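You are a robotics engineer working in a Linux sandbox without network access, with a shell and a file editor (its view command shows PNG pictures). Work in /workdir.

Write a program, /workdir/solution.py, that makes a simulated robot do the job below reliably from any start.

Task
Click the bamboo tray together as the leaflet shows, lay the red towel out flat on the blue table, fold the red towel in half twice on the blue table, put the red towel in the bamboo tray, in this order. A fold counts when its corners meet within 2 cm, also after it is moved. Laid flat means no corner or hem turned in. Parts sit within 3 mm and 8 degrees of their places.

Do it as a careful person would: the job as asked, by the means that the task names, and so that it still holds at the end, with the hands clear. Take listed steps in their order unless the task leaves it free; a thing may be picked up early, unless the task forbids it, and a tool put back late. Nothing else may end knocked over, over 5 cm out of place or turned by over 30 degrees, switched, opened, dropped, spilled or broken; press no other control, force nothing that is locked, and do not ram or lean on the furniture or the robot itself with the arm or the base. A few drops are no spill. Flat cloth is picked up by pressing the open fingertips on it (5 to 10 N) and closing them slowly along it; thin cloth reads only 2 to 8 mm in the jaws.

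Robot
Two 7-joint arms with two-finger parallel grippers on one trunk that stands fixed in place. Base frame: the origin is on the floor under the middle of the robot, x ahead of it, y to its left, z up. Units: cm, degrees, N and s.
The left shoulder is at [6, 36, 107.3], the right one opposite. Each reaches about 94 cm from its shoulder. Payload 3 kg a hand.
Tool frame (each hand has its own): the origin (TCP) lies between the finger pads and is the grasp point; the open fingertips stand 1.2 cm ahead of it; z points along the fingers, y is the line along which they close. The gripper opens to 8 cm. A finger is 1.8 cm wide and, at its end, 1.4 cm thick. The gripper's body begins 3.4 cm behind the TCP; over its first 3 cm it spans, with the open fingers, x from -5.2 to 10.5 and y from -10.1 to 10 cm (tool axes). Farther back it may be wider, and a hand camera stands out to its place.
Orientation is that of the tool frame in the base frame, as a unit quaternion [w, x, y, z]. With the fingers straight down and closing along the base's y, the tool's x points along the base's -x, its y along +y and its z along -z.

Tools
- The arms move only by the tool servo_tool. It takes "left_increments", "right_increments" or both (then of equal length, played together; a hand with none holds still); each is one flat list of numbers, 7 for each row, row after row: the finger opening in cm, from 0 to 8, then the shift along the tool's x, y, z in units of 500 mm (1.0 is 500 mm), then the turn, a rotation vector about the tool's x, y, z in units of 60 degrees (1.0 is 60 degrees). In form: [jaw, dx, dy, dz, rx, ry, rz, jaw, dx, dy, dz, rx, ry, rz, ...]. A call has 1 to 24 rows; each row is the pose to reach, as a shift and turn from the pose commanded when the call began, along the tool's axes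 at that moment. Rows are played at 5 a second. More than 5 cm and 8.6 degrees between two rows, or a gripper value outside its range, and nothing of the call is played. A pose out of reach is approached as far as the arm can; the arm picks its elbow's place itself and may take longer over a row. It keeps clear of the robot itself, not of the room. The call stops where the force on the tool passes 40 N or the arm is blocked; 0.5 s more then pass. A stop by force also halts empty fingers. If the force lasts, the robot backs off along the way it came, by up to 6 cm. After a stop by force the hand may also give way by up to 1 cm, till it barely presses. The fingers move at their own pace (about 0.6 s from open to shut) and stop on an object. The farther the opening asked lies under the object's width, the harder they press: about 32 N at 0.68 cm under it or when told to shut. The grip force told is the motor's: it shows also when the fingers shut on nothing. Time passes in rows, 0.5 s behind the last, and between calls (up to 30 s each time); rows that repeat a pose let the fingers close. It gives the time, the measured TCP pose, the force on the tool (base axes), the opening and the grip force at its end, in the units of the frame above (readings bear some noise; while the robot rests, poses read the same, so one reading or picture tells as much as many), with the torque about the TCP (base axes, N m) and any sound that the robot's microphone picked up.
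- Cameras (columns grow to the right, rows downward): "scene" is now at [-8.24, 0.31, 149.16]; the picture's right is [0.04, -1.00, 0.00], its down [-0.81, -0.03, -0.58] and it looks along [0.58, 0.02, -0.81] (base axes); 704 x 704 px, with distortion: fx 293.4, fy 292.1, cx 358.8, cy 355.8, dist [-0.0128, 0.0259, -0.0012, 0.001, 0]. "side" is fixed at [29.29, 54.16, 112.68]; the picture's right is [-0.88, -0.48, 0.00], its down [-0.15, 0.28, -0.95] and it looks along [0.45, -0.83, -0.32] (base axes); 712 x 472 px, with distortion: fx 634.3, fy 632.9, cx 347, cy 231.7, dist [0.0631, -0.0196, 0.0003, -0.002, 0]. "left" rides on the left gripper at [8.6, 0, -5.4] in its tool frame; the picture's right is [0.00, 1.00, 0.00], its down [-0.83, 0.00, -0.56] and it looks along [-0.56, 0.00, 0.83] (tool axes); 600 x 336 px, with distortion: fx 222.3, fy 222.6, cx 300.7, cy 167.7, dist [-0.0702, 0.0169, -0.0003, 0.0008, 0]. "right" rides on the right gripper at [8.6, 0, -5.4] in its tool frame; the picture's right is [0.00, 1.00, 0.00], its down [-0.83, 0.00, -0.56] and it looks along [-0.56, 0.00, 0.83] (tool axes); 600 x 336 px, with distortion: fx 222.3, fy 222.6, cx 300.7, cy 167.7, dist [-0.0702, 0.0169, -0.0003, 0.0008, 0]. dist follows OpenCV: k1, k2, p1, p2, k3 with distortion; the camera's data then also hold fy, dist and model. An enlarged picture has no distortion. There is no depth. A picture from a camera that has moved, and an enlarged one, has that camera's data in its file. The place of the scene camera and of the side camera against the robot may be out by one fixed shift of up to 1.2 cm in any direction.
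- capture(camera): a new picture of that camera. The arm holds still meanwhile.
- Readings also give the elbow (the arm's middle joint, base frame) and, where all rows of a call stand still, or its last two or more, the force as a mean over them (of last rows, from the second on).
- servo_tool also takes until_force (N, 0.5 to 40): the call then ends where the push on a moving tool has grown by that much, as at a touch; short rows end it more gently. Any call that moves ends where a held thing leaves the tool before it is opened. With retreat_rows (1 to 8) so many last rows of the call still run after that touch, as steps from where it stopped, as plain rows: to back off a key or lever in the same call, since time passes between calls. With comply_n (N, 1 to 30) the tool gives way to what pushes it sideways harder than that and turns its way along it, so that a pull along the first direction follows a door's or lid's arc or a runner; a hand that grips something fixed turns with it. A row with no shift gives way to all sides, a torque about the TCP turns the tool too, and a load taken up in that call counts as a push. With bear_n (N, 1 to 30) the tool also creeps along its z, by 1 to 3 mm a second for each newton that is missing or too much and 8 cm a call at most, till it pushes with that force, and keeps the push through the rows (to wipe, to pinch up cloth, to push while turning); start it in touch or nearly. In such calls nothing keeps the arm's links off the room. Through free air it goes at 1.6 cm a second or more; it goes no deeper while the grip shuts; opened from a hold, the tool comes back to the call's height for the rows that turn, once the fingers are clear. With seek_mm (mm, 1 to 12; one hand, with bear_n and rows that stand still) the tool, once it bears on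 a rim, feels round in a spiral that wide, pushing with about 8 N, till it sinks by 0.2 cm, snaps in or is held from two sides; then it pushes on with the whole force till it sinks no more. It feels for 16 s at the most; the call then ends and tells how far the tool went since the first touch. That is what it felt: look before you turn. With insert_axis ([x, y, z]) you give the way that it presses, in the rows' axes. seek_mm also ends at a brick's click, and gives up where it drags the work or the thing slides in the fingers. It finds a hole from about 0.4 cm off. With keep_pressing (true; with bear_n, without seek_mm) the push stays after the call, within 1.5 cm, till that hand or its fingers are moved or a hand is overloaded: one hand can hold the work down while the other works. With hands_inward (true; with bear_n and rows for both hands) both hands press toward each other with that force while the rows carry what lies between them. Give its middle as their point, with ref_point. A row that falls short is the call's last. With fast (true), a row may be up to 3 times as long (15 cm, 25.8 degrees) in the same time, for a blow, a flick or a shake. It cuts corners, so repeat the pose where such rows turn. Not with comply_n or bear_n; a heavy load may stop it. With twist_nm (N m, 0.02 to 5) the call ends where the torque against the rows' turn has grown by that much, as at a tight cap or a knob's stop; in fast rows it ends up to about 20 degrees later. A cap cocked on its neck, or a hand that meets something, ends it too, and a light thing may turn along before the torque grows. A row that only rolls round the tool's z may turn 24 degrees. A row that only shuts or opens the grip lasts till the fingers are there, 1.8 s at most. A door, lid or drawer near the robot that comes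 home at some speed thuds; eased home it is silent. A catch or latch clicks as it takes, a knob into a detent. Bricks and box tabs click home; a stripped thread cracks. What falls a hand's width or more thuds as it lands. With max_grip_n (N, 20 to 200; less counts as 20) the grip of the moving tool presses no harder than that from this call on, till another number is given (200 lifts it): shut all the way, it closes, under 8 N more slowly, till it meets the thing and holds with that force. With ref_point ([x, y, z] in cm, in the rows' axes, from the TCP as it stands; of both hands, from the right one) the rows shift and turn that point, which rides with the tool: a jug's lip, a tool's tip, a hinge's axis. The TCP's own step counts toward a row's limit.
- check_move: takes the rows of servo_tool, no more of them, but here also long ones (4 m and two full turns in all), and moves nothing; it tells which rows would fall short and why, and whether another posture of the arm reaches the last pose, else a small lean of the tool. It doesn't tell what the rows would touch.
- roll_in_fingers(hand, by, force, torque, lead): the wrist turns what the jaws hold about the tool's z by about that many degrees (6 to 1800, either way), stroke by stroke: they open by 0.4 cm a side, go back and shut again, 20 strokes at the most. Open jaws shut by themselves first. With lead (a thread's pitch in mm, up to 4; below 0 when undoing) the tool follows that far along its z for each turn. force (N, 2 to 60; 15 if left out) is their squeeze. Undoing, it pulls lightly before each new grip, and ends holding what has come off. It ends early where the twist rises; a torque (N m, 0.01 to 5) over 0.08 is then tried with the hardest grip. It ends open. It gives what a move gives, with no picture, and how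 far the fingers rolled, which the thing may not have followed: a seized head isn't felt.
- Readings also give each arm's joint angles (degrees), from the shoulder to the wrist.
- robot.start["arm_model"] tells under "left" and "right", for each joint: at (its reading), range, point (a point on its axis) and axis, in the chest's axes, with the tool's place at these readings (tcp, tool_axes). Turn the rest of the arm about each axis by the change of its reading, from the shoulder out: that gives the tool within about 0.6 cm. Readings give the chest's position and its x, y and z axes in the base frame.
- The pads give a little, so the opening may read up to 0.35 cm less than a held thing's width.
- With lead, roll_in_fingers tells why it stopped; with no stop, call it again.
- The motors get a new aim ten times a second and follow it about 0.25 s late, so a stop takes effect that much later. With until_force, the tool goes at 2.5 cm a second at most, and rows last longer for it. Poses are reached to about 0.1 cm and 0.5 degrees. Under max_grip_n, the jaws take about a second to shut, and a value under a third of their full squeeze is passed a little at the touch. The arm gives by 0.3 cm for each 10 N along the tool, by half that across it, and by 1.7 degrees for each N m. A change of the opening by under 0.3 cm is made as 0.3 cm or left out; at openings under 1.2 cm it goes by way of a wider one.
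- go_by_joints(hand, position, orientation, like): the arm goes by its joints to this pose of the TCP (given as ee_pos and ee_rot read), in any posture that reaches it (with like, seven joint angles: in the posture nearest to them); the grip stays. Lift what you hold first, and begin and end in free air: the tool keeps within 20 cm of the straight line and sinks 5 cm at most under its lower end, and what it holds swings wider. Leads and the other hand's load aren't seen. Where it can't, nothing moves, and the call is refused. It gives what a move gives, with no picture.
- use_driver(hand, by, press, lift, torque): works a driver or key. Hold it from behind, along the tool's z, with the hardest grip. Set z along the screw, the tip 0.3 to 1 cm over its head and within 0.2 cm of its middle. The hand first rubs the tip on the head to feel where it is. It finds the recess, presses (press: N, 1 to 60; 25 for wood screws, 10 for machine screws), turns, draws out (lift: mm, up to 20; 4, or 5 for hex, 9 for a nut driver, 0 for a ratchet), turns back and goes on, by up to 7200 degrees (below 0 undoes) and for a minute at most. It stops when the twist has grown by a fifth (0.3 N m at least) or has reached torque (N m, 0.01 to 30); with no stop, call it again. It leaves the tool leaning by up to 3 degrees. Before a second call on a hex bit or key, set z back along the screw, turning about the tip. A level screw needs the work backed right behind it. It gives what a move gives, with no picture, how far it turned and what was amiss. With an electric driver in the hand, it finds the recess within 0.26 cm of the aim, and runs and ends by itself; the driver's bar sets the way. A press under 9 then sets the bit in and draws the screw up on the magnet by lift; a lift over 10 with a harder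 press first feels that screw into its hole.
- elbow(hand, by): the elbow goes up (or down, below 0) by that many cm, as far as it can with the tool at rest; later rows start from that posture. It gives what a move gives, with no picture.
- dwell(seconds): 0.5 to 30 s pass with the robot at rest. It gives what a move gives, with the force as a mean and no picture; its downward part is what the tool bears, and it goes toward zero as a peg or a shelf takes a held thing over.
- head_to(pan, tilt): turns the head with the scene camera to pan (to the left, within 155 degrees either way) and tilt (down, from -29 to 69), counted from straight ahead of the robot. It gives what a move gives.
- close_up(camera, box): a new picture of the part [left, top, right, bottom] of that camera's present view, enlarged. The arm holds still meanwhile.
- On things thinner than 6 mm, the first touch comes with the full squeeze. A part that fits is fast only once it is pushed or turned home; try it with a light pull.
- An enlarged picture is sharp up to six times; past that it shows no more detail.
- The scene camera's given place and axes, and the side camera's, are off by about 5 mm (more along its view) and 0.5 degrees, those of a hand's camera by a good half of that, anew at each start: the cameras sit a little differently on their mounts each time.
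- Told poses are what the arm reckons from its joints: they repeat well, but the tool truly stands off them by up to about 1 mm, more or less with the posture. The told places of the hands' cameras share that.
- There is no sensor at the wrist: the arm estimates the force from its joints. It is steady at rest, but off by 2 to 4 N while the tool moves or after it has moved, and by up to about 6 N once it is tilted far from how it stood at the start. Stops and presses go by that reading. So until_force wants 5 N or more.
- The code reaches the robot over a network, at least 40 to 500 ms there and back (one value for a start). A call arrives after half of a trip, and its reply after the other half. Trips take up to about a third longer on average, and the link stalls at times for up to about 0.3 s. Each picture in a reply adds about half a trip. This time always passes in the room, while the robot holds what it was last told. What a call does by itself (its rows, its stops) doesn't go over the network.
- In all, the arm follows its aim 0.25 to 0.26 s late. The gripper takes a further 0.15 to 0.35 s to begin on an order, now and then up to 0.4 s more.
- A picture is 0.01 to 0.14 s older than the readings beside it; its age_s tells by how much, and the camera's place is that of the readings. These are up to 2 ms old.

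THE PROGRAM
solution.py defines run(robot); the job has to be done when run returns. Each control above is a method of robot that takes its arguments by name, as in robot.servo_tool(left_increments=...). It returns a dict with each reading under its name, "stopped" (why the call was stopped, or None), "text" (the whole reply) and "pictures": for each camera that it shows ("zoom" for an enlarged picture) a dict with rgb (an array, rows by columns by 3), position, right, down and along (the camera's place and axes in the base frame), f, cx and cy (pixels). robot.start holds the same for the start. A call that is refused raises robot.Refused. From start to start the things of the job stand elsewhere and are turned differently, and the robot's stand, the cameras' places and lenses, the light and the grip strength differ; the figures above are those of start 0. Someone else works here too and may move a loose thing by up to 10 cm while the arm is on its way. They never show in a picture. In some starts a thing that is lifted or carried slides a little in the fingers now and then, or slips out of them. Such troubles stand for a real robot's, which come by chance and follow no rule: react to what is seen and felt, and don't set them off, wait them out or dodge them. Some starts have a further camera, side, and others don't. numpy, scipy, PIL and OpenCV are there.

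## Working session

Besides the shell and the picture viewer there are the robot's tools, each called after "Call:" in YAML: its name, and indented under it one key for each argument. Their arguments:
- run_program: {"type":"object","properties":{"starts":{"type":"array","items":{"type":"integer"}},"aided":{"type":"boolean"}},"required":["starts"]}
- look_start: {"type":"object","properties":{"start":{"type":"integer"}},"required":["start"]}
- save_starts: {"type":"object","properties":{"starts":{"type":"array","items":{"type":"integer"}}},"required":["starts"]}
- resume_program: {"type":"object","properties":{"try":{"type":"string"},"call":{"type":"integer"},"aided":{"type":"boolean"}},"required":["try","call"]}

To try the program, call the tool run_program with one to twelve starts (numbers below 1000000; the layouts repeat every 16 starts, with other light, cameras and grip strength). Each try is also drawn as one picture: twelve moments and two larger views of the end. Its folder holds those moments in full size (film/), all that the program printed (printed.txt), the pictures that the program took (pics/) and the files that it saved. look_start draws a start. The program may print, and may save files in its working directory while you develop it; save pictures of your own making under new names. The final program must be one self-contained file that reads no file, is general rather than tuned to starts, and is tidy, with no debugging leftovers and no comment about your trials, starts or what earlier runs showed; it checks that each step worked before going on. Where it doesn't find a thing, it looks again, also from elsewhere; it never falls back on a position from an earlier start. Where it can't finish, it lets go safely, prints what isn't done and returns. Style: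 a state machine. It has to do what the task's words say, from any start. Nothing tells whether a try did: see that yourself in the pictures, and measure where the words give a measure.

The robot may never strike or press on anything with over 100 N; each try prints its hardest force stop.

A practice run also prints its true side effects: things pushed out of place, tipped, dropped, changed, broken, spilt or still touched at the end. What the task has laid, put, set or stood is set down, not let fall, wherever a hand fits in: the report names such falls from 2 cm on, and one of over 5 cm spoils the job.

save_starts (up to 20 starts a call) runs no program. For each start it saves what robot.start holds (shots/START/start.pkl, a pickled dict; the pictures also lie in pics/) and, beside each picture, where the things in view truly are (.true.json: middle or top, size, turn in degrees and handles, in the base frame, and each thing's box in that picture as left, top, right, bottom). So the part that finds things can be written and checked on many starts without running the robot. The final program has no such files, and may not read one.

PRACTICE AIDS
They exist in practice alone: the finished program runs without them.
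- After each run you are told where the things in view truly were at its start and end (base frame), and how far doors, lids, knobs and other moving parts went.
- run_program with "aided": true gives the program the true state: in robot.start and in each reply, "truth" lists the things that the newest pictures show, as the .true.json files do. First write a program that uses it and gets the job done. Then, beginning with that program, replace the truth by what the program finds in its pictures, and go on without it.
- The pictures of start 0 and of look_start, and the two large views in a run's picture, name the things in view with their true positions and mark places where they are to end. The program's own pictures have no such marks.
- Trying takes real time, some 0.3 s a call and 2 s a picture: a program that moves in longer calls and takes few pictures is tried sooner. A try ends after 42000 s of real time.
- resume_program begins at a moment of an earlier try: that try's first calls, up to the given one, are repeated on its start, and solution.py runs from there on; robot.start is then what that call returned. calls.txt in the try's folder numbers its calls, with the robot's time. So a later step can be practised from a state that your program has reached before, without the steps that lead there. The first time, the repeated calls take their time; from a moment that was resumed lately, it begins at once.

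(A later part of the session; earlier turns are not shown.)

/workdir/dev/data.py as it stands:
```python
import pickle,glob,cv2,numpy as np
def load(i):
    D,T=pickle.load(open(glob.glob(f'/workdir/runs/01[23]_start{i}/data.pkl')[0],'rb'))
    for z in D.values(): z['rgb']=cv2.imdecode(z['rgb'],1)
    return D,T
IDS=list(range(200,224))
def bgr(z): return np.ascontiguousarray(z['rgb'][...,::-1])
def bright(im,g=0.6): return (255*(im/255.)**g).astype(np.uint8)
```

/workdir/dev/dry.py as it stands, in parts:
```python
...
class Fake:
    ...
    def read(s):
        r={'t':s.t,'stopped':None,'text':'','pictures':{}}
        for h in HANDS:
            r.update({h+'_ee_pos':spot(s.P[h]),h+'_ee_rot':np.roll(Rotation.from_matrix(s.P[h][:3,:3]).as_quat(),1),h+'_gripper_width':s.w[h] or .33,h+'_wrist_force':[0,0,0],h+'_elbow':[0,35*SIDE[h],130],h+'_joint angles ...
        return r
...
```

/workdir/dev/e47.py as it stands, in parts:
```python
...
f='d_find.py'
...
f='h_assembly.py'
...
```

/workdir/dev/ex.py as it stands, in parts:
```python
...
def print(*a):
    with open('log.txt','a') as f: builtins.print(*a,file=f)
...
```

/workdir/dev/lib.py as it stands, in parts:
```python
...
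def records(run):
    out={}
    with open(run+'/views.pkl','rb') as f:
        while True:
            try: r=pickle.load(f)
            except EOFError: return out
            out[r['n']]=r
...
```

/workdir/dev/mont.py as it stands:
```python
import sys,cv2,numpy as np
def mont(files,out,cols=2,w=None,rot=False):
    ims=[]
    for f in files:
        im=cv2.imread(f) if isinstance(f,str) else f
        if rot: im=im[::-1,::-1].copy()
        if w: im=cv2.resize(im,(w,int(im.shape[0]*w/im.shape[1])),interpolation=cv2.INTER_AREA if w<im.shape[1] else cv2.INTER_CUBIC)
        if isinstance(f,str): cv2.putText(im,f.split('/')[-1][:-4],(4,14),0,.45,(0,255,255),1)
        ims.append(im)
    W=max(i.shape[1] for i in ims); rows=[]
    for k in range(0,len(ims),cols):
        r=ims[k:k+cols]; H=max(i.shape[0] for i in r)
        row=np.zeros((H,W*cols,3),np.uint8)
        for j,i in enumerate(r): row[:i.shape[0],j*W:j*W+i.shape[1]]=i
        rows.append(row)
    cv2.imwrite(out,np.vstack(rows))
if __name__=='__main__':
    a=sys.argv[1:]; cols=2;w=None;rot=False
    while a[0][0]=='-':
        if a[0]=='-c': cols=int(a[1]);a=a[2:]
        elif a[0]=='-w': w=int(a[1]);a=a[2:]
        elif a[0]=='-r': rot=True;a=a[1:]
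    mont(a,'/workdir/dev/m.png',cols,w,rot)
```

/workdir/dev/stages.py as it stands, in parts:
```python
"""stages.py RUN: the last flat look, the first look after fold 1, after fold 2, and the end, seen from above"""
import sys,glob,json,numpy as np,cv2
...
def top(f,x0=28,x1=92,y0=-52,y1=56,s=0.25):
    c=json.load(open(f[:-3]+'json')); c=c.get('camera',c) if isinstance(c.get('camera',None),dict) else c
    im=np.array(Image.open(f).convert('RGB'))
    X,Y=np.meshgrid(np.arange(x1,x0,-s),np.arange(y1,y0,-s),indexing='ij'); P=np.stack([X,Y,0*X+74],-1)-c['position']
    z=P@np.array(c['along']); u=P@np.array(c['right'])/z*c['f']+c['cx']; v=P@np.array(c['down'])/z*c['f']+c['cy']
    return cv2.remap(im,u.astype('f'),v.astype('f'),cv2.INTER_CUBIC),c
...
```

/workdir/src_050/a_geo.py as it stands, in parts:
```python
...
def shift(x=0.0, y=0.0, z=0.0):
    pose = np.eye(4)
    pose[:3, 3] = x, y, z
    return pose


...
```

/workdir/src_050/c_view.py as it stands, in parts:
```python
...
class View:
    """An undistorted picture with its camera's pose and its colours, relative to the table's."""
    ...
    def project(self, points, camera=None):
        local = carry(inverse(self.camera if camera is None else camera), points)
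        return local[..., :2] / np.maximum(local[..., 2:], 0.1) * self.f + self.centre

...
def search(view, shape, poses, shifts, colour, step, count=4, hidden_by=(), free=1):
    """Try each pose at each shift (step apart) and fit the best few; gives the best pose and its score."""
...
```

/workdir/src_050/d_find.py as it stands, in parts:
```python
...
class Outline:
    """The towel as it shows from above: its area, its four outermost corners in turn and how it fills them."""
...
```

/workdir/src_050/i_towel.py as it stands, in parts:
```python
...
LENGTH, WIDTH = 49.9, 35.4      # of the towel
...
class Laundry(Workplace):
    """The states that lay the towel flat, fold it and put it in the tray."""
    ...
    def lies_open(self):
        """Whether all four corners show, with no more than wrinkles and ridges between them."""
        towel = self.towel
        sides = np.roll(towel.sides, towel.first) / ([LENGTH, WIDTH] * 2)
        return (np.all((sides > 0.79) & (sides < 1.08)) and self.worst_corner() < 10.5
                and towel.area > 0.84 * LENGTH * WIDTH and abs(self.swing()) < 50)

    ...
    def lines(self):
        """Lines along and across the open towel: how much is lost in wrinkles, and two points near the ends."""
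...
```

```bash
cd /workdir; for f in runs/04[068]_start*/log.txt runs/051_start*/log.txt; do awk -v r=${f:5:12} '/ held /{h=$0} / low [0-9]/{l=$0} / slid /{a=$0} / swung /{b=$0} / home /{sub(/.*after err/,"",h); sub(/.*err/,"",l); sub(/.*slid/,"",a); sub(/.*swung/,"",b); c=$0; sub(/.*home/,"",c); print r "|" h "|" l "|" a "|" b "|" c}' $f; done > /tmp/slots.txt; wc -l /tmp/slots.txt; python3 - <<'EOF'
import re,numpy as np
rows=[]
for l in open('/tmp/slots.txt'):
    p=l.strip().split('|'); f=lambda s:[float(x) for x in re.findall(r'-?\d+\.\d*',s)]
    rows.append((p[0],*[f(q) for q in p[1:]]))
bad=[r for r in rows if abs(r[5][2])>0.35]; good=[r for r in rows if abs(r[5][2])<=0.35]
print(len(good),len(bad))
np.set_printoptions(precision=2,suppress=True,linewidth=200)
for k,n in ((3,'slid'),(4,'swung'),(5,'home')):
    A=np.array([r[k] for r in good]); print(n,'mean',A.mean(0),'\n   sd',A.std(0))
for r in bad: print(r[0],'part',r[1][:4],'tray',r[2][:4],'swung',r[4][:3],r[4][6:],'home',r[5][:3])
EOF
grep -A12 "has not gone down" runs/051_start447/log.txt | cut -c1-220
```

```text
104 /tmp/slots.txt
95 9
slid mean [-0.05 -0.   -0.01  0.04 -0.1   0.05  0.53  0.76  0.16] 
   sd [0.05 0.04 0.04 0.19 0.2  0.2  1.68 1.58 1.12]
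swung mean [ 0.36 -0.   -0.01  0.    0.01 -0.04  0.08  0.02  0.83] 
   sd [0.19 0.04 0.07 0.19 0.21 0.2  0.99 1.03 1.47]
home mean [ 0.42  0.02 -0.01  0.02 -0.03 -0.03 -4.08  0.02 11.06] 
   sd [0.24 0.04 0.09 0.18 0.22 0.22 1.77 1.52 1.44]
040_start384 part [-0.12, -0.02, 0.01, -0.2] tray [-0.03, 0.02, -0.07, 0.0] swung [0.5, -0.0, -0.68] [1.7, 1.6, -0.3] home [0.58, 0.03, -0.98]
040_start384 part [0.19, 0.03, -0.03, -0.4] tray [0.02, 0.04, -0.07, -0.1] swung [-0.51, 0.03, -0.85] [0.2, 1.8, -0.1] home [-0.62, 0.07, -1.14]
040_start394 part [0.32, 0.05, 0.0, 0.3] tray [-0.05, 0.32, -0.07, 0.4] swung [0.66, 0.03, -1.6] [0.3, -1.6, 1.5] home [0.77, 0.08, -1.01]
048_start427 part [-0.93, -0.06, 0.16, 0.2] tray [-0.03, 0.22, -0.07, 0.2] swung [-0.4, -0.03, -0.17] [-2.6, 0.3, 6.2] home [-0.52, 0.01, -0.45]
048_start427 part [0.31, 0.03, 0.05, -0.3] tray [-0.01, 0.12, -0.07, -0.2] swung [0.31, 0.0, -0.74] [0.9, 0.6, -0.1] home [0.27, 0.04, -0.83]
051_start436 part [0.08, 0.13, 0.07, -0.2] tray [0.11, -0.01, -0.07, 0.0] swung [0.46, -0.03, -0.25] [-0.8, -2.2, 4.7] home [0.45, -0.01, -0.5]
051_start446 part [0.15, 0.2, -0.07, 0.1] tray [-0.22, -0.04, -0.07, -0.2] swung [0.41, -0.0, -0.3] [0.6, 1.3, 0.7] home [0.51, -0.04, -0.51]
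051_start447 part [0.13, -0.01, -0.07, 0.4] tray [0.0, 0.03, -0.07, 0.3] swung [0.43, -0.09, -0.31] [-3.6, -1.6, 6.8] home [0.53, -0.04, -0.6]
051_start458 part [0.19, 0.06, 0.08, -0.4] tray [-0.11, -0.12, -0.07, -0.1] swung [0.26, 0.1, -0.56] [-1.1, -1.3, 0.5] home [0.2, 0.03, -0.84]
  88.7 TROUBLE the board has not gone down into its slot
  88.7 == recover 0 0
  98.6 == find_again 0 0
 101.2   tray in view 14 1.55 [-0.16 -0.52 -0.56] err [-0.07 -0.05 -0.07] yaw -0.3 tilt 0/0.0
 105.7   near 15 (np.float64(1.31), array([ 61.54, -46.58,  74.6 ]), np.False_, 'err [-0.16  0.04 -0.  ] yaw -0.4 tilt 0/0.0')
 105.7 == pick 0 0
 105.7   grasp 0.00 room 4.50 3.60 [ 61.54 -46.58  79.3 ] [ 0. -0.  0.] -5.58
 110.0   close 16 1.30 [ 0.03 -0.05 -0.04] err [-0.13 -0.02 -0.  ] yaw -0.4 tilt 0/0.0
 110.0   grasp 0.00 room 4.50 3.60 [ 61.53 -46.52  79.3 ] [ 0. -0.  0.] -5.68
 116.4   gripped 1.14 28.00 [-1.4  1.2  1.1]
 117.8 == align 0 0
 122.4   tray in view 17 1.61 [-0.   -0.49 -0.62] err [ 0.09 -0.02 -0.07] yaw -0.3 tilt 0/0.0
 126.5   held 18 0.88 [ 0.09 -0.03 -0.04  0.02] before err [-0.2  -0.01 -0.  ] yaw -0.4 tilt 0/0.1 after err [-0.11  0.01  0.04] yaw -0.4 tilt 0/0.1
```

```bash
cd /workdir; cat > /tmp/peek.py <<'EOF'
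def run(robot):
    s = robot.start
    print(s.get("stopped"))
    print(s["text"][:1500])
EOF
cp /tmp/peek.py solution.py; sed -n 73,90p runs/050_start442/calls.txt | tr '\n' ';'
```

```text
73 165.2 s servo_tool;74 166.5 s servo_tool;75 169.5 s servo_tool;76 171.8 s servo_tool;77 173.9 s servo_tool;78 175.6 s servo_tool;79 176.8 s servo_tool;80 178.2 s servo_tool;81 179.8 s servo_tool;82 183.8 s servo_tool;83 187.8 s servo_tool;84 189.3 s servo_tool;85 190.7 s servo_tool;86 192.2 s servo_tool;87 196.7 s servo_tool;88 197.7 s servo_tool;89 203.3 s go_by_joints;90 204.3 s servo_tool;
```

Call:
resume_program:
  try: "050_start442"
  call: 82
  aided: true

```text
start 442: the program ran to its end; ended at 184 s after 0 calls; force stops 0; side effects: tt rail0 is still touched; picture: runs/052_start442/film.png
truly, at the start (base frame, cm): bamboo tray middle [61.8, -47.8, 75.7], turned 172.0 degrees; back board middle [72.8, -8.7, 76.6], turned -81.0 degrees; name block middle [80.6, -15.3, 76.1], turned 27.0 degrees; black side rail middle [53.4, -20.7, 74.8], turned -115.0 degrees; black side rail middle [58.3, -5.4, 74.8], turned 95.0 degrees; red towel middle [64.0, 10.1, 75.9], its own corners [[54.6, 20.2, 76.2], [56.1, 0.4, 74.1], [75.0, 2.7, 74.5], [75.1, 16.8, 74.1]], 23% lying open; blue table top [76.5, -10.0, 74.0], turned -90.0 degrees; bamboo tray top [61.8, -47.8, 74.6], turned 172.0 degrees
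truly, at the end (base frame, cm): bamboo tray middle [61.2, -47.7, 75.7], turned 172.0 degrees; back board middle [59.1, -63.0, 77.2], turned 173.0 degrees; name block middle [63.3, -32.5, 76.7], turned -8.0 degrees; black side rail middle [61.3, -39.6, 82.4], turned -108.0 degrees; black side rail middle [58.3, -5.4, 74.8], turned 95.0 degrees; red towel middle [64.0, 10.1, 75.9], its own corners [[54.6, 20.2, 76.2], [56.1, 0.4, 74.1], [75.0, 2.7, 74.5], [75.1, 16.8, 74.1]], 23% lying open; blue table top [76.5, -10.0, 74.0], turned -90.0 degrees; bamboo tray top [61.2, -47.7, 74.6], turned 172.0 degrees
None
t: 183.8
left_ee_pos: [52.92, 16.05, 90.49]
left_ee_rot: [0.7, 0.702, 0.092, 0.093]
left_wrist_force: [-2.6, -1.7, -2.9]
left_torque: [-0.32, -0.13, 0.22]
left_gripper_width: 5.01
left_finger_force: 0.1
left_joint angles: [-4.0, 23.0, 4.9, 139.7, 104.2, 83.6, 106.1]
left_elbow: [25.91, 36.69, 133.18]
right_ee_pos: [61.44, -47.54, 82.96]
right_ee_rot: [-0.002, -0.653, 0.757, 0.0]
right_wrist_force: [-0.3, 0.1, -1.3]
right_torque: [0.16, 0.09, 0.11]
right_gripper_width: 1.14
right_finger_force: 25.8
right_joint angles: [-7.6, 25.4, -4.0, 123.6, 2.9, 31.2, -95.3]
right_elbow: [26.7, -39.3, 132.3]
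right joints allow a turn about the tool's z of: [250.0, -150.0]
chest position: [0.01, -0.0, 107.28]
chest axes: [[1.0, 0.0, 0.0001], [0.0, 1.0, 0.0], [-0.0001, 0.0, 1.0]]
head pan, tilt: [0.0, 41.9]
```

```bash
cd /workdir; cp final_050.py solution.py; ls runs | tail -2
```

```text
051_start459
052_start442
```

```bash
cd /workdir; cat > /tmp/peek.py <<'EOF'
def run(robot):
    s = robot.start
    print(s.get("stopped"))
    print(s["text"][:1100])
    r = robot.capture(camera="left")
    print([t for t in r["truth"] if "rail" in t["name"]])
    robot.capture(camera="right")
    robot.close_up(camera="scene", box=[280, 250, 440, 410])
EOF
cp /tmp/peek.py solution.py
```

```text
(no output)
```

Call:
resume_program:
  try: "050_start442"
  call: 78
  aided: true

```text
start 442: the program ran to its end; ended at 177 s after 3 calls; force stops 0; side effects: tt rail0 is still touched; picture: runs/053_start442/film.png
truly, at the start (base frame, cm): bamboo tray middle [61.8, -47.8, 75.7], turned 172.0 degrees; back board middle [72.8, -8.7, 76.6], turned -81.0 degrees; name block middle [80.6, -15.3, 76.1], turned 27.0 degrees; black side rail middle [53.4, -20.7, 74.8], turned -115.0 degrees; black side rail middle [58.3, -5.4, 74.8], turned 95.0 degrees; red towel middle [64.0, 10.1, 75.9], its own corners [[54.6, 20.2, 76.2], [56.1, 0.4, 74.1], [75.0, 2.7, 74.5], [75.1, 16.8, 74.1]], 23% lying open; blue table top [76.5, -10.0, 74.0], turned -90.0 degrees; bamboo tray top [61.8, -47.8, 74.6], turned 172.0 degrees
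truly, at the end (base frame, cm): bamboo tray middle [61.2, -47.7, 75.7], turned 172.0 degrees; back board middle [59.1, -63.0, 77.2], turned 173.0 degrees; name block middle [63.3, -32.5, 76.7], turned -8.0 degrees; black side rail middle [56.4, 0.3, 90.5], turned -109.0 degrees; black side rail middle [58.3, -5.4, 74.8], turned 95.0 degrees; red towel middle [64.0, 10.1, 75.9], its own corners [[54.6, 20.2, 76.2], [56.1, 0.4, 74.1], [75.0, 2.7, 74.5], [75.1, 16.8, 74.1]], 23% lying open; blue table top [76.5, -10.0, 74.0], turned -90.0 degrees; bamboo tray top [61.2, -47.7, 74.6], turned 172.0 degrees; leaflet middle [96.5, -12.2, 87.3], turned -92.0 degrees
stopped in row 2 (left hand): the force on the tool changed by as much as was asked; the commanded pose now lies on the row's line, as far along as the tool got
t: 175.6
left_ee_pos: [56.23, 4.47, 90.38]
left_ee_rot: [0.7, 0.701, 0.095, 0.095]
left_wrist_force: [-1.5, -1.5, -2.7]
left_torque: [-0.31, -0.11, 0.18]
left_gripper_width: 5.79
left_finger_force: 0.1
left_joint angles: [5.1, 28.4, 11.4, 130.2, 117.2, 74.5, 106.7]
left_elbow: [27.91, 32.39, 131.28]
right_ee_pos: [59.69, -6.9, 90.92]
right_ee_rot: [0.0, 0.79, -0.614, 0.002]
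right_wrist_force: [1.6, 1.8, -1.3]
right_torque: [-0.12, 0.33, 0.11]
right_gripper_width: 1.14
right_finger_force: 25.8
right_joint angles: [20.1, 22.4, 8.7, 113.7, -5.0, 44.1, -72.5]
right_elbow: [23.9, -28.1, 133.4]
left joints allow a turn about the tool's z of: [320.0, -10.0]
chest position: [0.03, 0.02, 107.28]
chest axes: [[1.0, 0.0, -0.0001], [0.0, 1.0, -0.0002], [0.0001, 0.0002, 1.0]]
head pan, tilt: [0.0, 41.9]
stopped in row 2 (left hand): the force on the tool changed by as much as was asked; the commanded pose now lies on the row's line, as far along as the tool got
[{'name': 'black side rail', 'centre': [56.4, 0.3, 90.5], 'size': [1.6, 14.8, 3.5], 'yaw': -109.0, 'tilt': 90, 'foot_top_z': [89.6, 91.3]}, {'name': 'black side rail', 'centre': [58.3, -5.4, 74.8], 'size': [1.6, 14.8, 3.5], 'yaw': 95.0, 'tilt': 94, 'foot_top_z': [73.9, 75.7]}]
```

```bash
cd /workdir; cp final_050.py solution.py; ls runs/053_start442/pics | tail -8
```

```text
101_left.json
101_left.png
102_right.json
102_right.png
103_zoom.json
103_zoom.png
```

View /workdir/runs/053_start442/pics/101_left.png

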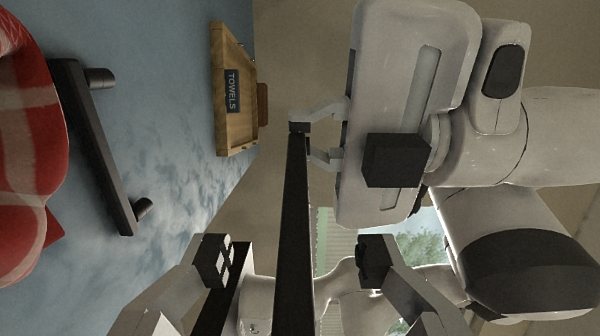

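```bash
cd /workdir; cmp solution.py final_050.py && echo "final in place"; grep -h "left holds" runs/05[1]_start*/log.txt runs/046_start*/log.txt | cut -c1-100 | head -20; grep -c "does not reach the part" runs/04[068]_start*/log.txt runs/051_start*/log.txt | grep -v ":0"
```

```text
final in place
 100.3   left holds 1.19 [-1.6  2.4  0.3] [-0.9 -1.3  2.4]
 310.2   left holds 1.19 [-3.1  2.5  1. ] [ 0.4 -0.2  0.4]
 387.9   left holds 1.51 [-1.1  3.5  0.6] [-1.7 -0.2  5.3]
 518.5   left holds 1.42 [-3.4  3.1 -0.5] [-0.3  0.6  0. ]
 221.1   left holds 1.43 [-1.4  1.4 -0.2] [ 1.  -0.9  1.5]
 297.4   left holds 1.40 [-0.7  1.9  0.4] [-0.5  0.6 -1.2]
 184.4   left holds 1.44 [-1.8 -0.6 -2.8] [ 0.   2.2 -1.8]
 258.1   left holds 1.44 [-1.6 -0.5 -1.7] [ 1.3  2.  -0.1]
 170.2   left holds 1.43 [0.5 0.6 2.4] [ 0.  -0.4 -0.9]
 263.2   left holds 1.41 [ 0.7 -1.   2.7] [-1.3 -1.9  0.2]
 195.7   left holds 1.43 [-1.2 -0.5  3. ] [ 0.1 -2.7 -0.3]
 264.3   left holds 1.43 [-0.7 -1.   3.4] [ 0.6 -1.  -1.2]
 225.4   left holds 1.20 [-1.9  2.6  4.7] [ 0.7 -0.2 -0.8]
 302.9   left holds 1.43 [-1.   4.6  4.5] [ 3.3  0.5 -0.5]
 396.5   left holds 1.43 [-1.4  3.4  3.6] [-0.4 -0.2  0.3]
 233.2   left holds 1.42 [ 1.4  2.5 -3.9] [-0.5  0.3  0.2]
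 298.5   left holds 1.43 [ 2.2  2.5 -2.3] [ 0.5 -0.5  1. ]
 170.8   left holds 1.42 [2.3 4.  1.5] [ 0.  -0.7 -0.3]
 242.5   left holds 1.44 [2.6 3.5 0.4] [-1.3 -0.8  0.9]
 192.9   left holds 1.43 [ 0.1 -0.1 -1.8] [-1.5  0.7 -0.6]
```

```bash
cd /workdir/dev; python3 - <<'EOF'
from PIL import Image, ImageDraw
import json, numpy as np
R='../runs/050_start442/pics/'
T=[]
for n in ('083','087','121','124'):
    im=Image.open(R+n+'_zoom.png').convert('RGB'); c=json.load(open(R+n+'_zoom.json')); d=ImageDraw.Draw(im)
    P=np.array([53.4,-20.7,74.8])-c['position']; z=P@c['along']; u,v=P@c['right']/z*c['f']+c['cx'],P@c['down']/z*c['f']+c['cy']
    if n<'100': d.ellipse([u-5,v-5,u+5,v+5],outline='yellow')
    d.text((5,5),n,fill='yellow'); print(n,c['position'],im.size); T.append(np.array(im.resize((720,420))))
Image.fromarray(np.vstack([np.hstack(T[:2]),np.hstack(T[2:])])).save('m.png')
EOF
```

```text
083 [-6.87, 0.0, 151.11] (704, 704)
087 [43.15, -22.02, 89.95] (600, 332)
121 [38.61, -47.53, 97.94] (600, 332)
124 [56.35, -47.64, 90.46] (600, 332)
```

View /workdir/dev/m.png

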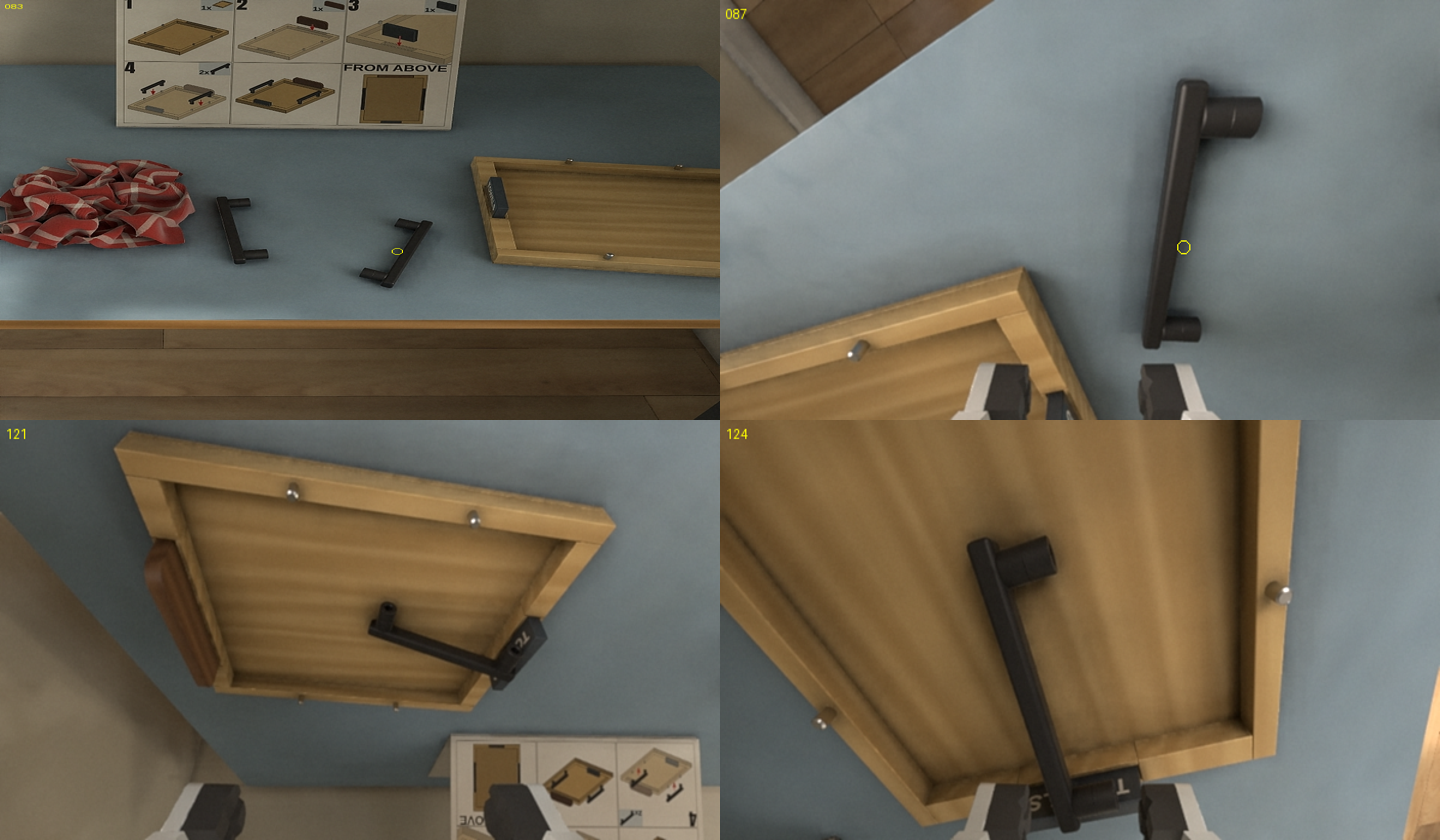

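```bash
cd /workdir/dev; cat > seq.py <<'EOF'
import sys,glob,json,numpy as np,cv2
from PIL import Image
exec(open('stages.py').read().split('rows=[]')[0].split('"""')[2])
T=[]
for f in sorted(glob.glob(f'/workdir/runs/{sys.argv[1]}/pics/*zoom*.png')):
    n=int(f.split('/')[-1][:3])
    if n<int(sys.argv[2]): continue
    t,c=top(f,22,88,-40,50,0.4)
    if c['position'][2]<135 or c['position'][0]>15: continue
    t=np.ascontiguousarray(np.clip(t*(100/max(20,np.percentile(t,70))),0,255).astype('u1')); cv2.putText(t,str(n),(2,14),0,0.5,(255,255,0),1); T.append(t)
while len(T)%7: T.append(0*T[0])
Image.fromarray(np.vstack([np.hstack(T[i:i+7]) for i in range(0,len(T),7)])).save('m.png'); print(len(T))
EOF
python3 seq.py 050_start436 195
```

```text
49
```

View /workdir/dev/m.png

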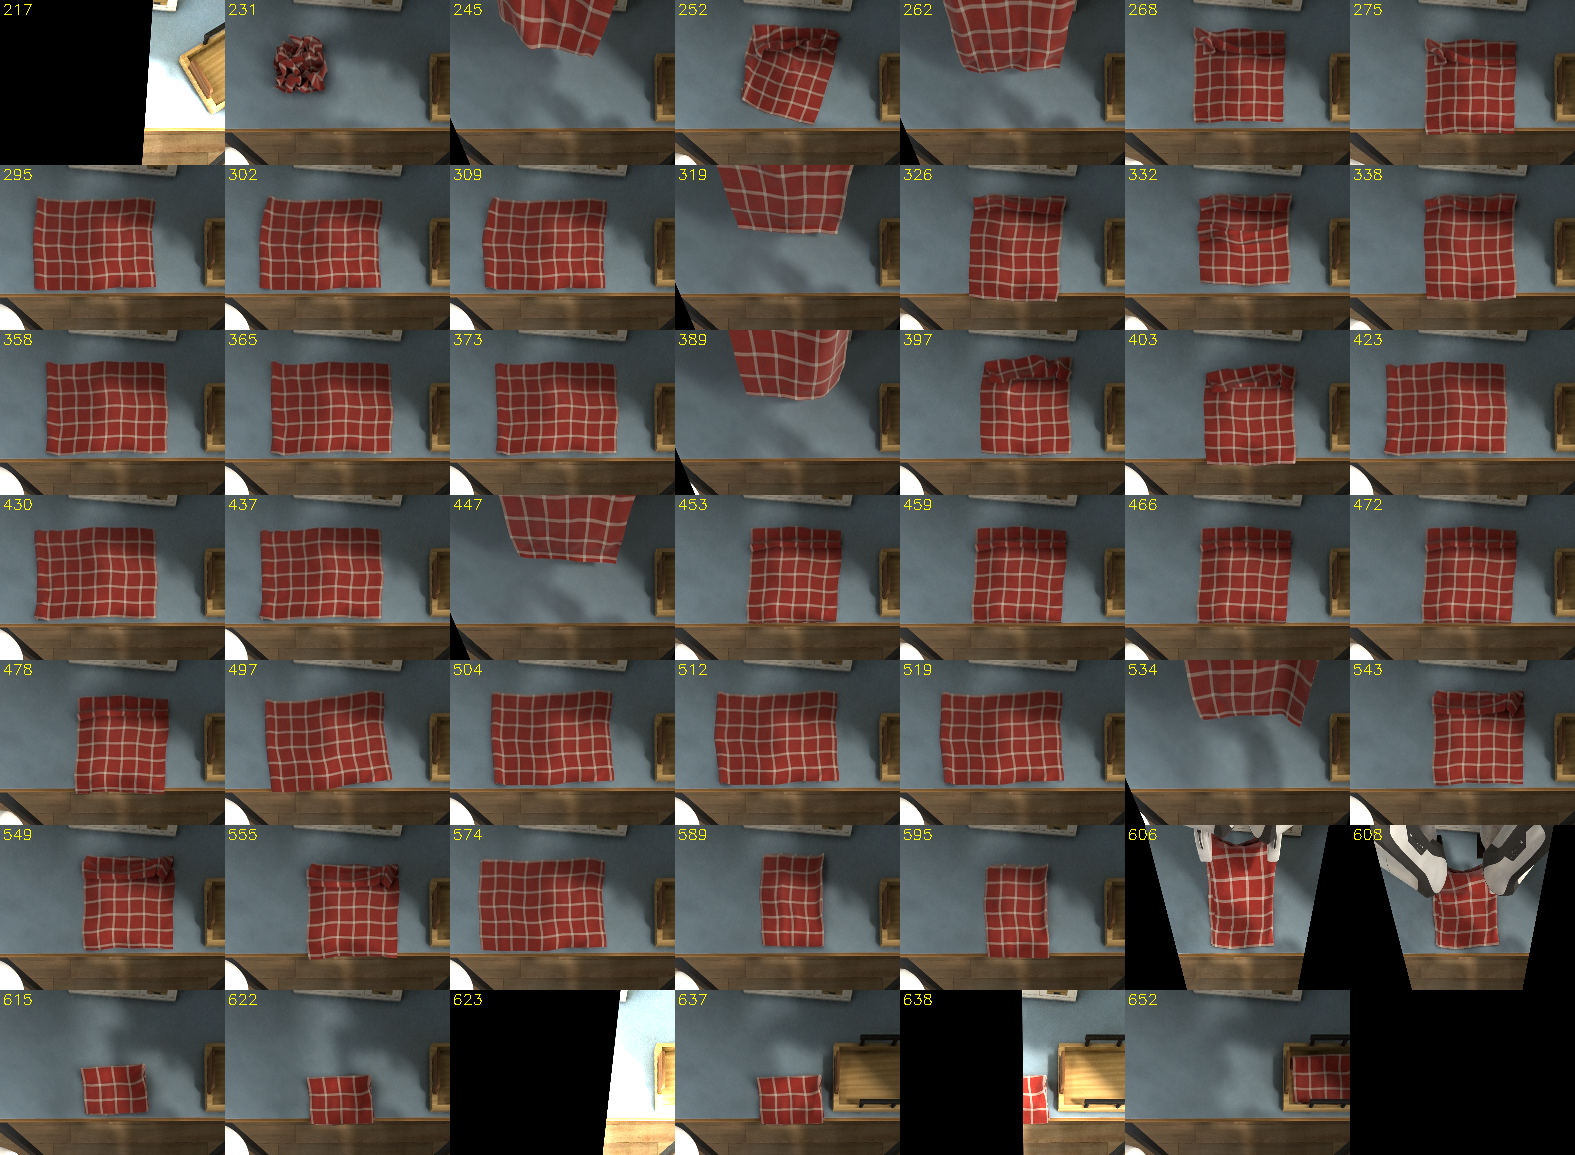

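```bash
cd /workdir/dev; grep -E "scene|^ *[0-9.]+ table" ../runs/051_start436/log.txt | head -3; cat lib.py | head -50; grep -h "slack" ../runs/051_start*/log.txt | cut -c1-100
```

```text
   2.6 table 1.15 [36.99 -1.64 74.  ] tray 1.56
  30.5 scene [-0.43  1.1  -0.33 -0.17  0.05  0.52] [0.89 0.85] [35.36  0.14 74.  ]
import glob,sys,os
sys.path.insert(0,'/workdir/dev')
for _f in sorted(glob.glob('/workdir/src/[a-y]_*.py')): exec(compile(open(_f).read(),_f,'exec'))
from data import *
from mont import mont
def thing(T,name): return [t for t in T if t['name']==name and ('centre' in t or name=='blue table')]
NAMES={'board':'back board','block':'name block','rail':'black side rail'}
np.set_printoptions(precision=2,suppress=True,linewidth=200)
def draw(v,items,k=1,g=0.7):
    im=cv2.resize(bright(v.rgb[...,::-1],g),None,fx=k,fy=k,interpolation=cv2.INTER_CUBIC)
    for sh,pose in items:
        _,uv,_,w=v.outline(sh,pose)
        for p,ww in zip(uv,w): cv2.circle(im,tuple(np.round(((p+.5)*k-.5)*16).astype(int)),12,(0,255,0) if ww>.9 else (0,200,255),-1,cv2.LINE_AA,4)
    return im
def crop(v,im,pt,r,k=1):
    c=v.project(np.array(pt,float))*k; s=r*v.scale(np.array(pt,float))*k
    return cv2.getRectSubPix(im,(int(2*s),int(2*s)),tuple(map(float,c)))
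import pickle
def lastrun(start=None):
    return sorted(glob.glob('/workdir/runs/*_start%s'%('*' if start is None else start)))[-1]
def records(run):
    out={}
    with open(run+'/views.pkl','rb') as f:
        while True:
            try: r=pickle.load(f)
            except EOFError: return out
            out[r['n']]=r
def view_of(r,error=None):
    z=dict(r['pic']); z['rgb']=cv2.imdecode(z['rgb'],1); v=View(z,r['error'] if error is None else error,r['tint']); v.truth=r['truth']; v.n=r['n']; return v
def log(*a): print(*['%.2f'%x if isinstance(x,(float,np.floating)) else x for x in a])
exec(open('/workdir/dev/devtools.py').read().split('DEVNAMES')[0].join(['','']) if 0 else 'DEVNAMES'+open('/workdir/dev/devtools.py').read().split('DEVNAMES',1)[1])
def held_records(run):
    H={}
    with open(run+'/held.pkl','rb') as f:
        while True:
            try: h=pickle.load(f); H[h[0]]=h
            except EOFError: return H
class FakeArms:
    def __init__(s,r): s.r=r
    def pose(s,h): return s.r['pose'][h]
    def width(s,h): return s.r['width'][h]
 704.6   slack [ 0.12  0.01  0.23  0.07 -0.64 -0.43] 0 1
 488.1   slack [ 0.14 -0.1   0.35  0.15 -0.37 -0.14] 0 1
 439.9   slack [ 0.15 -0.1   0.38  0.14 -0.61 -0.36] 0 1
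 345.1   slack [-0.36 -0.37 -0.39 -0.62 -0.89 -0.16] 0 1
 428.0   slack [-0.12  0.14  0.14  0.15 -0.6   0.15] 0 1
 488.1   slack [-0.4  -0.13 -0.13 -0.63 -0.86 -0.61] 0 1
 470.1   slack [ 0.14 -0.1  -0.1  -0.11 -0.6  -0.37] 0 1
 435.6   slack [ 0.4  -0.34 -0.12 -0.61 -0.6  -0.11] 0 1
 468.0   slack [-0.18  0.03  0.03  0.07 -0.93 -0.19] 0 1
 402.0   slack [-0.12 -0.11  0.38  0.39 -0.61 -0.12] 0 1
 729.5   slack [-0.11 -0.11  0.12  0.4  -0.6  -0.36] 0 1
 432.8   slack [ 0.39 -0.1   0.14  0.14 -0.35 -0.36] 0 1
```

```bash
cd /workdir/dev; cat > flat436.py <<'EOF'
from lib import *
import json,types
from PIL import Image
R=records('/workdir/runs/051_start436'); tint=[r for r in R.values() if r['camera']=='scene'][-1]['tint']
p=Laundry.__new__(Laundry); p.table=shift(35.36,0.14,74); p.leaflet=shift(85,0,74)
T=[]
for n in (295,302,309,358,365,373,423,430,437,497,504,512,519,574):
    f=f'/workdir/runs/050_start436/pics/{n}_zoom'; c=json.load(open(f+'.json')); c['rgb']=np.array(Image.open(f+'.png').convert('RGB'))
    v=View(c,np.array([-0.43,1.1,-0.33,-0.17,0.05,0.52]),tint); t=p.towel=Outline(v,p)
    print(n,'%.2f'%(t.area/LENGTH/WIDTH),t.sides,'flaws',t.flaws,'dent %.2f'%t.dent,np.array([s for s,_ in p.lines()]),p.lies_open())
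    if n in (309,373,437,519):
        im=c['rgb']; uv=v.project(t.rim).astype(int); lo,hi=uv.min(0)-12,uv.max(0)+12
        T.append(cv2.resize(np.clip(im[lo[1]:hi[1],lo[0]:hi[0]]*1.3,0,255).astype('u1'),(780,480),interpolation=cv2.INTER_CUBIC))
Image.fromarray(np.vstack([np.hstack(T[:2]),np.hstack(T[2:])])).save('m.png')
EOF
python3 flat436.py
```

```text
295 0.97 [47.5  34.75 46.02 36.52] flaws [2.88 1.75 0.75 3.62] dent 1.40 [ 1.65  2.38  2.86  0.4  -0.62 -0.87] True
302 0.96 [47.75 34.75 44.53 36.19] flaws [1.81 2.25 2.06 1.31] dent 1.46 [ 1.64  2.62  3.84  0.39 -0.73 -1.07] True
309 0.96 [47.01 34.76 44.78 35.88] flaws [4.   2.31 1.75 2.06] dent 1.36 [ 1.88  1.61  3.36  0.37 -0.7  -0.64] True
358 0.98 [47.5  35.   46.77 35.75] flaws [1.06 0.81 4.19 3.62] dent 0.88 [ 1.89  2.13  2.11 -0.36 -0.6  -1.1 ] True
365 0.97 [47.   34.75 46.53 36.25] flaws [1.12 1.31 4.12 5.69] dent 1.12 [ 2.14  1.37  2.33 -0.11 -0.6  -1.34] True
373 0.97 [47.25 34.75 46.52 35.5 ] flaws [0.06 1.5  4.81 1.  ] dent 0.63 [ 2.14  1.62  1.86  0.14 -0.6  -0.59] True
423 0.97 [47.75 34.75 46.75 35.26] flaws [1.31 0.31 2.69 1.62] dent 0.71 [ 1.4   2.15  2.39 -0.1  -0.61 -0.36] True
430 0.97 [47.5  34.75 47.25 35.  ] flaws [0.56 0.19 3.31 0.25] dent 0.64 [ 1.65  2.15  1.89 -0.1  -0.35 -0.1 ] True
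437 0.97 [47.25 35.   47.   35.  ] flaws [0.81 1.31 4.   0.75] dent 0.66 [ 1.4   1.39  1.89 -0.1  -0.36 -0.09] True
497 0.97 [47.42 35.15 46.58 36.34] flaws [2.69 2.38 1.62 3.88] dent 1.69 [ 1.48  2.45  2.51 -0.25 -0.7  -1.27] True
504 0.97 [47.01 35.26 46.75 36.25] flaws [2.31 1.69 2.12 1.06] dent 1.43 [ 2.13  2.65  1.9  -0.12 -0.85 -1.12] True
512 0.98 [47.25 35.26 46.75 36.  ] flaws [2.31 2.06 2.19 1.88] dent 1.66 [ 2.14  1.4   2.15 -0.12 -0.36 -0.86] True
519 0.97 [47.25 35.26 46.75 36.  ] flaws [2.19 2.62 2.19 0.88] dent 1.44 [ 2.14  1.65  1.9  -0.12 -0.36 -0.86] True
574 1.01 [49.25 34.   48.51 35.5 ] flaws [3.69 2.12 2.12 3.81] dent 1.36 [-0.11  0.39  0.37  0.64 -0.6  -0.85] True
```

View /workdir/dev/m.png

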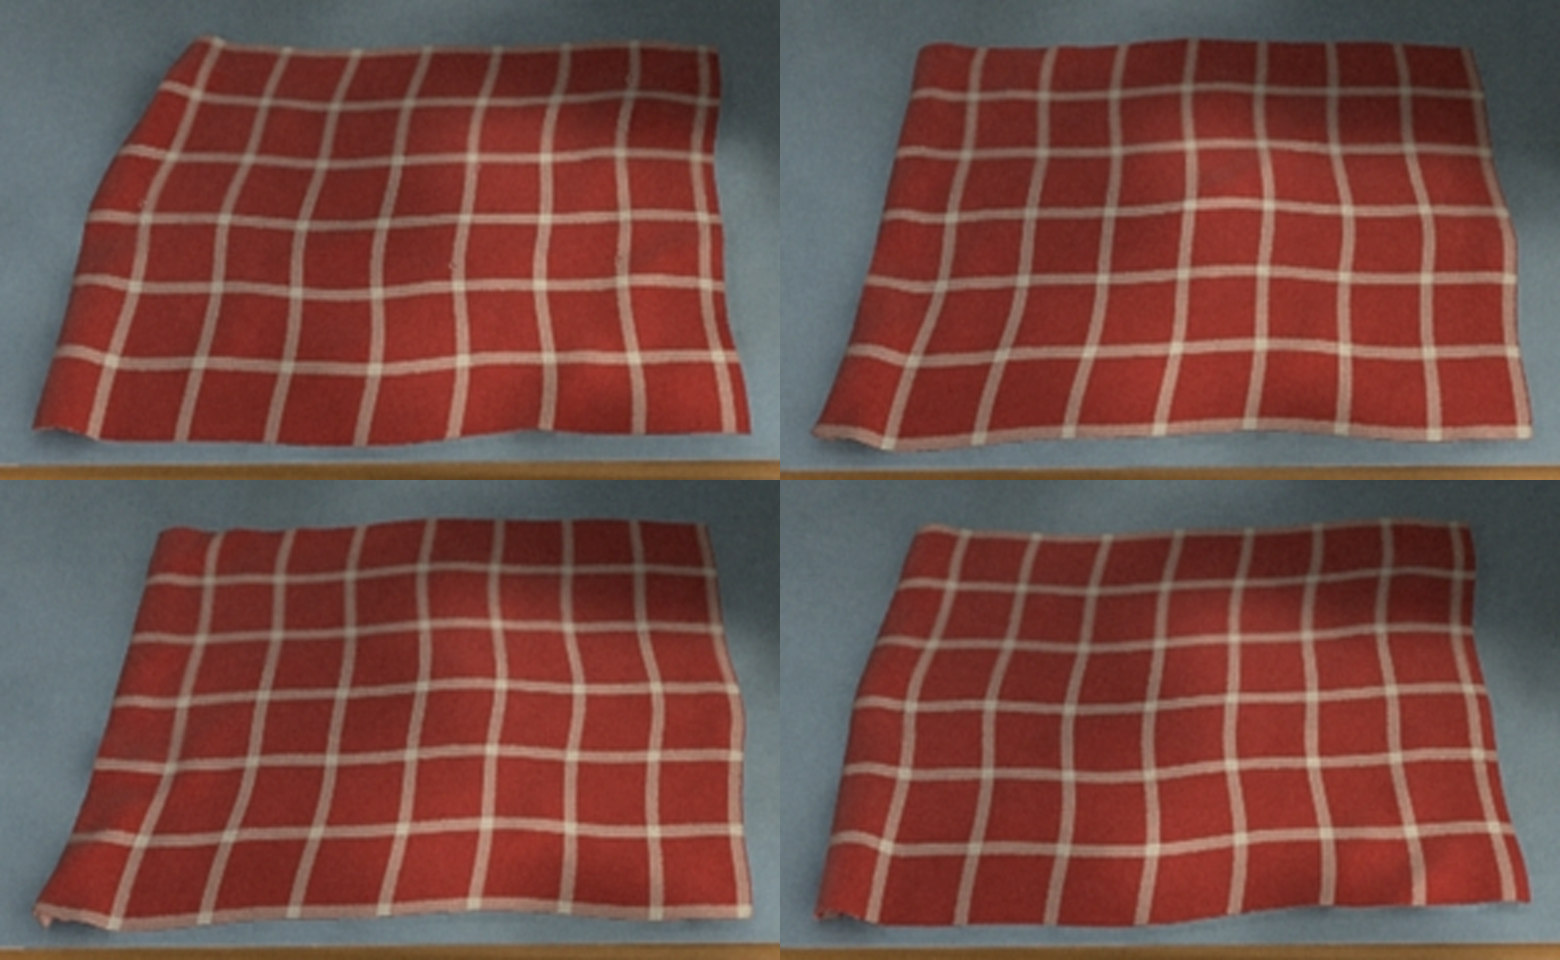

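```bash
cd /workdir; python3 - <<'EOF'
import glob,re,collections
C=collections.defaultdict(list)
for f in sorted(glob.glob('runs/0[345]*_start*/log.txt')):
    if int(f[5:8])<33: continue
    L=open(f).read().split('\n')
    for i,l in enumerate(L):
        m=re.search(r'  lay Hold\(\[(.*?)\].*\) (\[.*\])',l)
        if m:
            nxt=next((x for x in L[i+1:] if '  towel ' in x or 'TROUBLE' in x),'')
            sl=next((x for x in L[i+1:i+25] if 'slack' in x),'')
            a=re.findall(r'-?\d+\.?\d*',sl.split('slack')[-1])[:3]
            C[(m[2],round(float(m[1].split()[1])))].append((f[5:17].replace('_start','/'),round(float(m[1].split()[0])),max(map(float,a)) if a else nxt[8:60]))
for k,v in C.items():
    print(k,len(v)); print('   ',' '.join('%s:%s:%s'%x for x in v))
EOF
grep -h -A3 "aloft" runs/051_start{436,452,439,455}/log.txt | cut -c1-330
```

```text
('[0. 1. 0.]', 33) 12
    033/308:55: towel 43 0.84 [37.5  33.93 47.02 29.07] [19.56  2.5 033/308:55:0.4 033/310:59:1.89 033/311:55:0.9 033/314:60:0.31 033/315:60: towel 47 0.88 [37.85 33.14 48.19 32.32] [8.31 8.38  033/317:60:0.39 035/326:60:7.1 035/329:59:0.4 035/335:59:0.4 035/345:60:1.11 035/351:60:7.38
('[-1. -0. -0.]', 10) 2
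    033/310:44:0.12 035/330:45:-0.1
('[-0. -1. -0.]', -6) 6
    035/324:55:0.35 035/327:55:0.14 035/331:60:-0.13 035/333:60:0.01 035/340:55:0.15 035/351:60:0.38
('[-0. -1. -0.]', -4) 1
    035/330:60:0.15
('[-1. -0. -0.]', 11) 1
    035/345:45:0.13
('[-0. -1. -0.]', -10) 18
    038/356:55:0.39 038/358:60:0.14 038/359:54:0.38 038/361:60:0.12 038/362:60:0.14 038/363:60:0.13 038/365:60:0.38 038/367:60:0.14 039/372:55:0.14 039/374:60:0.37 039/375:55:0.35 039/377:60:0.61 039/377:60:0.4 039/378:60:3.83 039/378:60:3.63 039/379:60:0.38 039/381:60:0.12 039/383:60:0.64
('[-0. -1. -0.]', -8) 21
    040/388:55:0.37 040/390:59:0.07 040/393:60:0.38 040/394:60:0.15 040/397:60:-0.01 040/399:60:0.14 046/404:55:0.37 046/407:55:0.29 046/411:60:0.39 046/413:60:0.14 046/415:60:0.13 051/436:55:0.23 051/439:55:0.35 051/442:60:0.38 051/445:60:0.14 051/447:60:0.14 051/452:55:0.4 051/454:60:0.03 051/455:55:0.38 051/458:60:0.12 051/459:60:0.39
 674.3   aloft [15, 12, 2, 77, 0, 91, -73] [6, 14, 18, 74, -4, 90, -66]
 674.3   lay Hold([54.66 -8.   75.2 ] way 0 span 30.9 (0, 180) lean [-28.  -0. -20.  -0.]) [-0. -1. -0.]
 681.3   there ([21.7, 40.5, 135.6], [-31, 16, 30, 75, -8, 87, -182]) ([19.5, -15.9, 129.21], [47, 35, 29, 74, 22, 16, 44])
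 704.6      ! joints [] [] [('left', [35.01, 50.05, 107.95], [-31, -42, 5, 156, 4, 67, -29]), ('right', [34.97, -50.05, 108.02], [-26, -42, 0, 155, 0, 67, -26])]
--
 391.1   aloft [7, 13, 11, 76, -2, 92, -71] [0, 15, 26, 74, -6, 90, -65]
 391.1   lay Hold([54.69 -8.   75.2 ] way 0 span 30.8 (0, 180) lean [-28.  -0. -20.  -0.]) [-0. -1. -0.]
 397.1   there ([21.41, 39.18, 135.89], [-20, 14, 16, 76, -4, 86, -184]) ([20.09, -16.12, 128.97], [44, 35, 32, 74, 18, 15, 46])
 419.8      ! joints [] [] [('left', [34.85, 50.06, 107.74], [-23, -42, -3, 156, -2, 67, -24]), ('right', [35.02, -50.04, 108.0], [-26, -42, 0, 155, 0, 67, -26])]
--
 455.7   aloft [12, 13, 6, 76, -2, 92, -72] [0, 16, 26, 74, -7, 91, -65]
 455.7   lay Hold([54.82 -8.   75.2 ] way 0 span 31.1 (0, 180) lean [-28.  -0. -20.  -0.]) [-0. -1. -0.]
 463.1   there ([21.8, 39.5, 135.61], [-22, 16, 19, 75, -5, 86, -183]) ([20.2, -16.0, 128.91], [44, 36, 32, 74, 18, 16, 47])
 488.1      ! joints [] [] [('left', [35.06, 50.04, 107.65], [-24, -42, -2, 156, -1, 66, -25]), ('right', [34.95, -49.93, 107.95], [-26, -42, 0, 156, 0, 67, -26])]
--
 374.8   aloft [13, 12, 5, 76, -1, 92, -72] [1, 15, 25, 74, -7, 90, -65]
 374.8   lay Hold([54.77 -8.   75.2 ] way 0 span 31.1 (0, 180) lean [-28.  -0. -20.  -0.]) [-0. -1. -0.]
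 380.6   there ([21.81, 39.31, 135.71], [-21, 15, 17, 75, -5, 86, -184]) ([20.18, -16.1, 129.02], [44, 36, 32, 74, 19, 16, 46])
 402.0      ! joints [] [] [('left', [35.21, 50.13, 107.73], [-23, -42, -3, 155, -2, 66, -24]), ('right', [35.01, -49.97, 108.02], [-26, -42, 0, 156, 0, 67, -26])]
```

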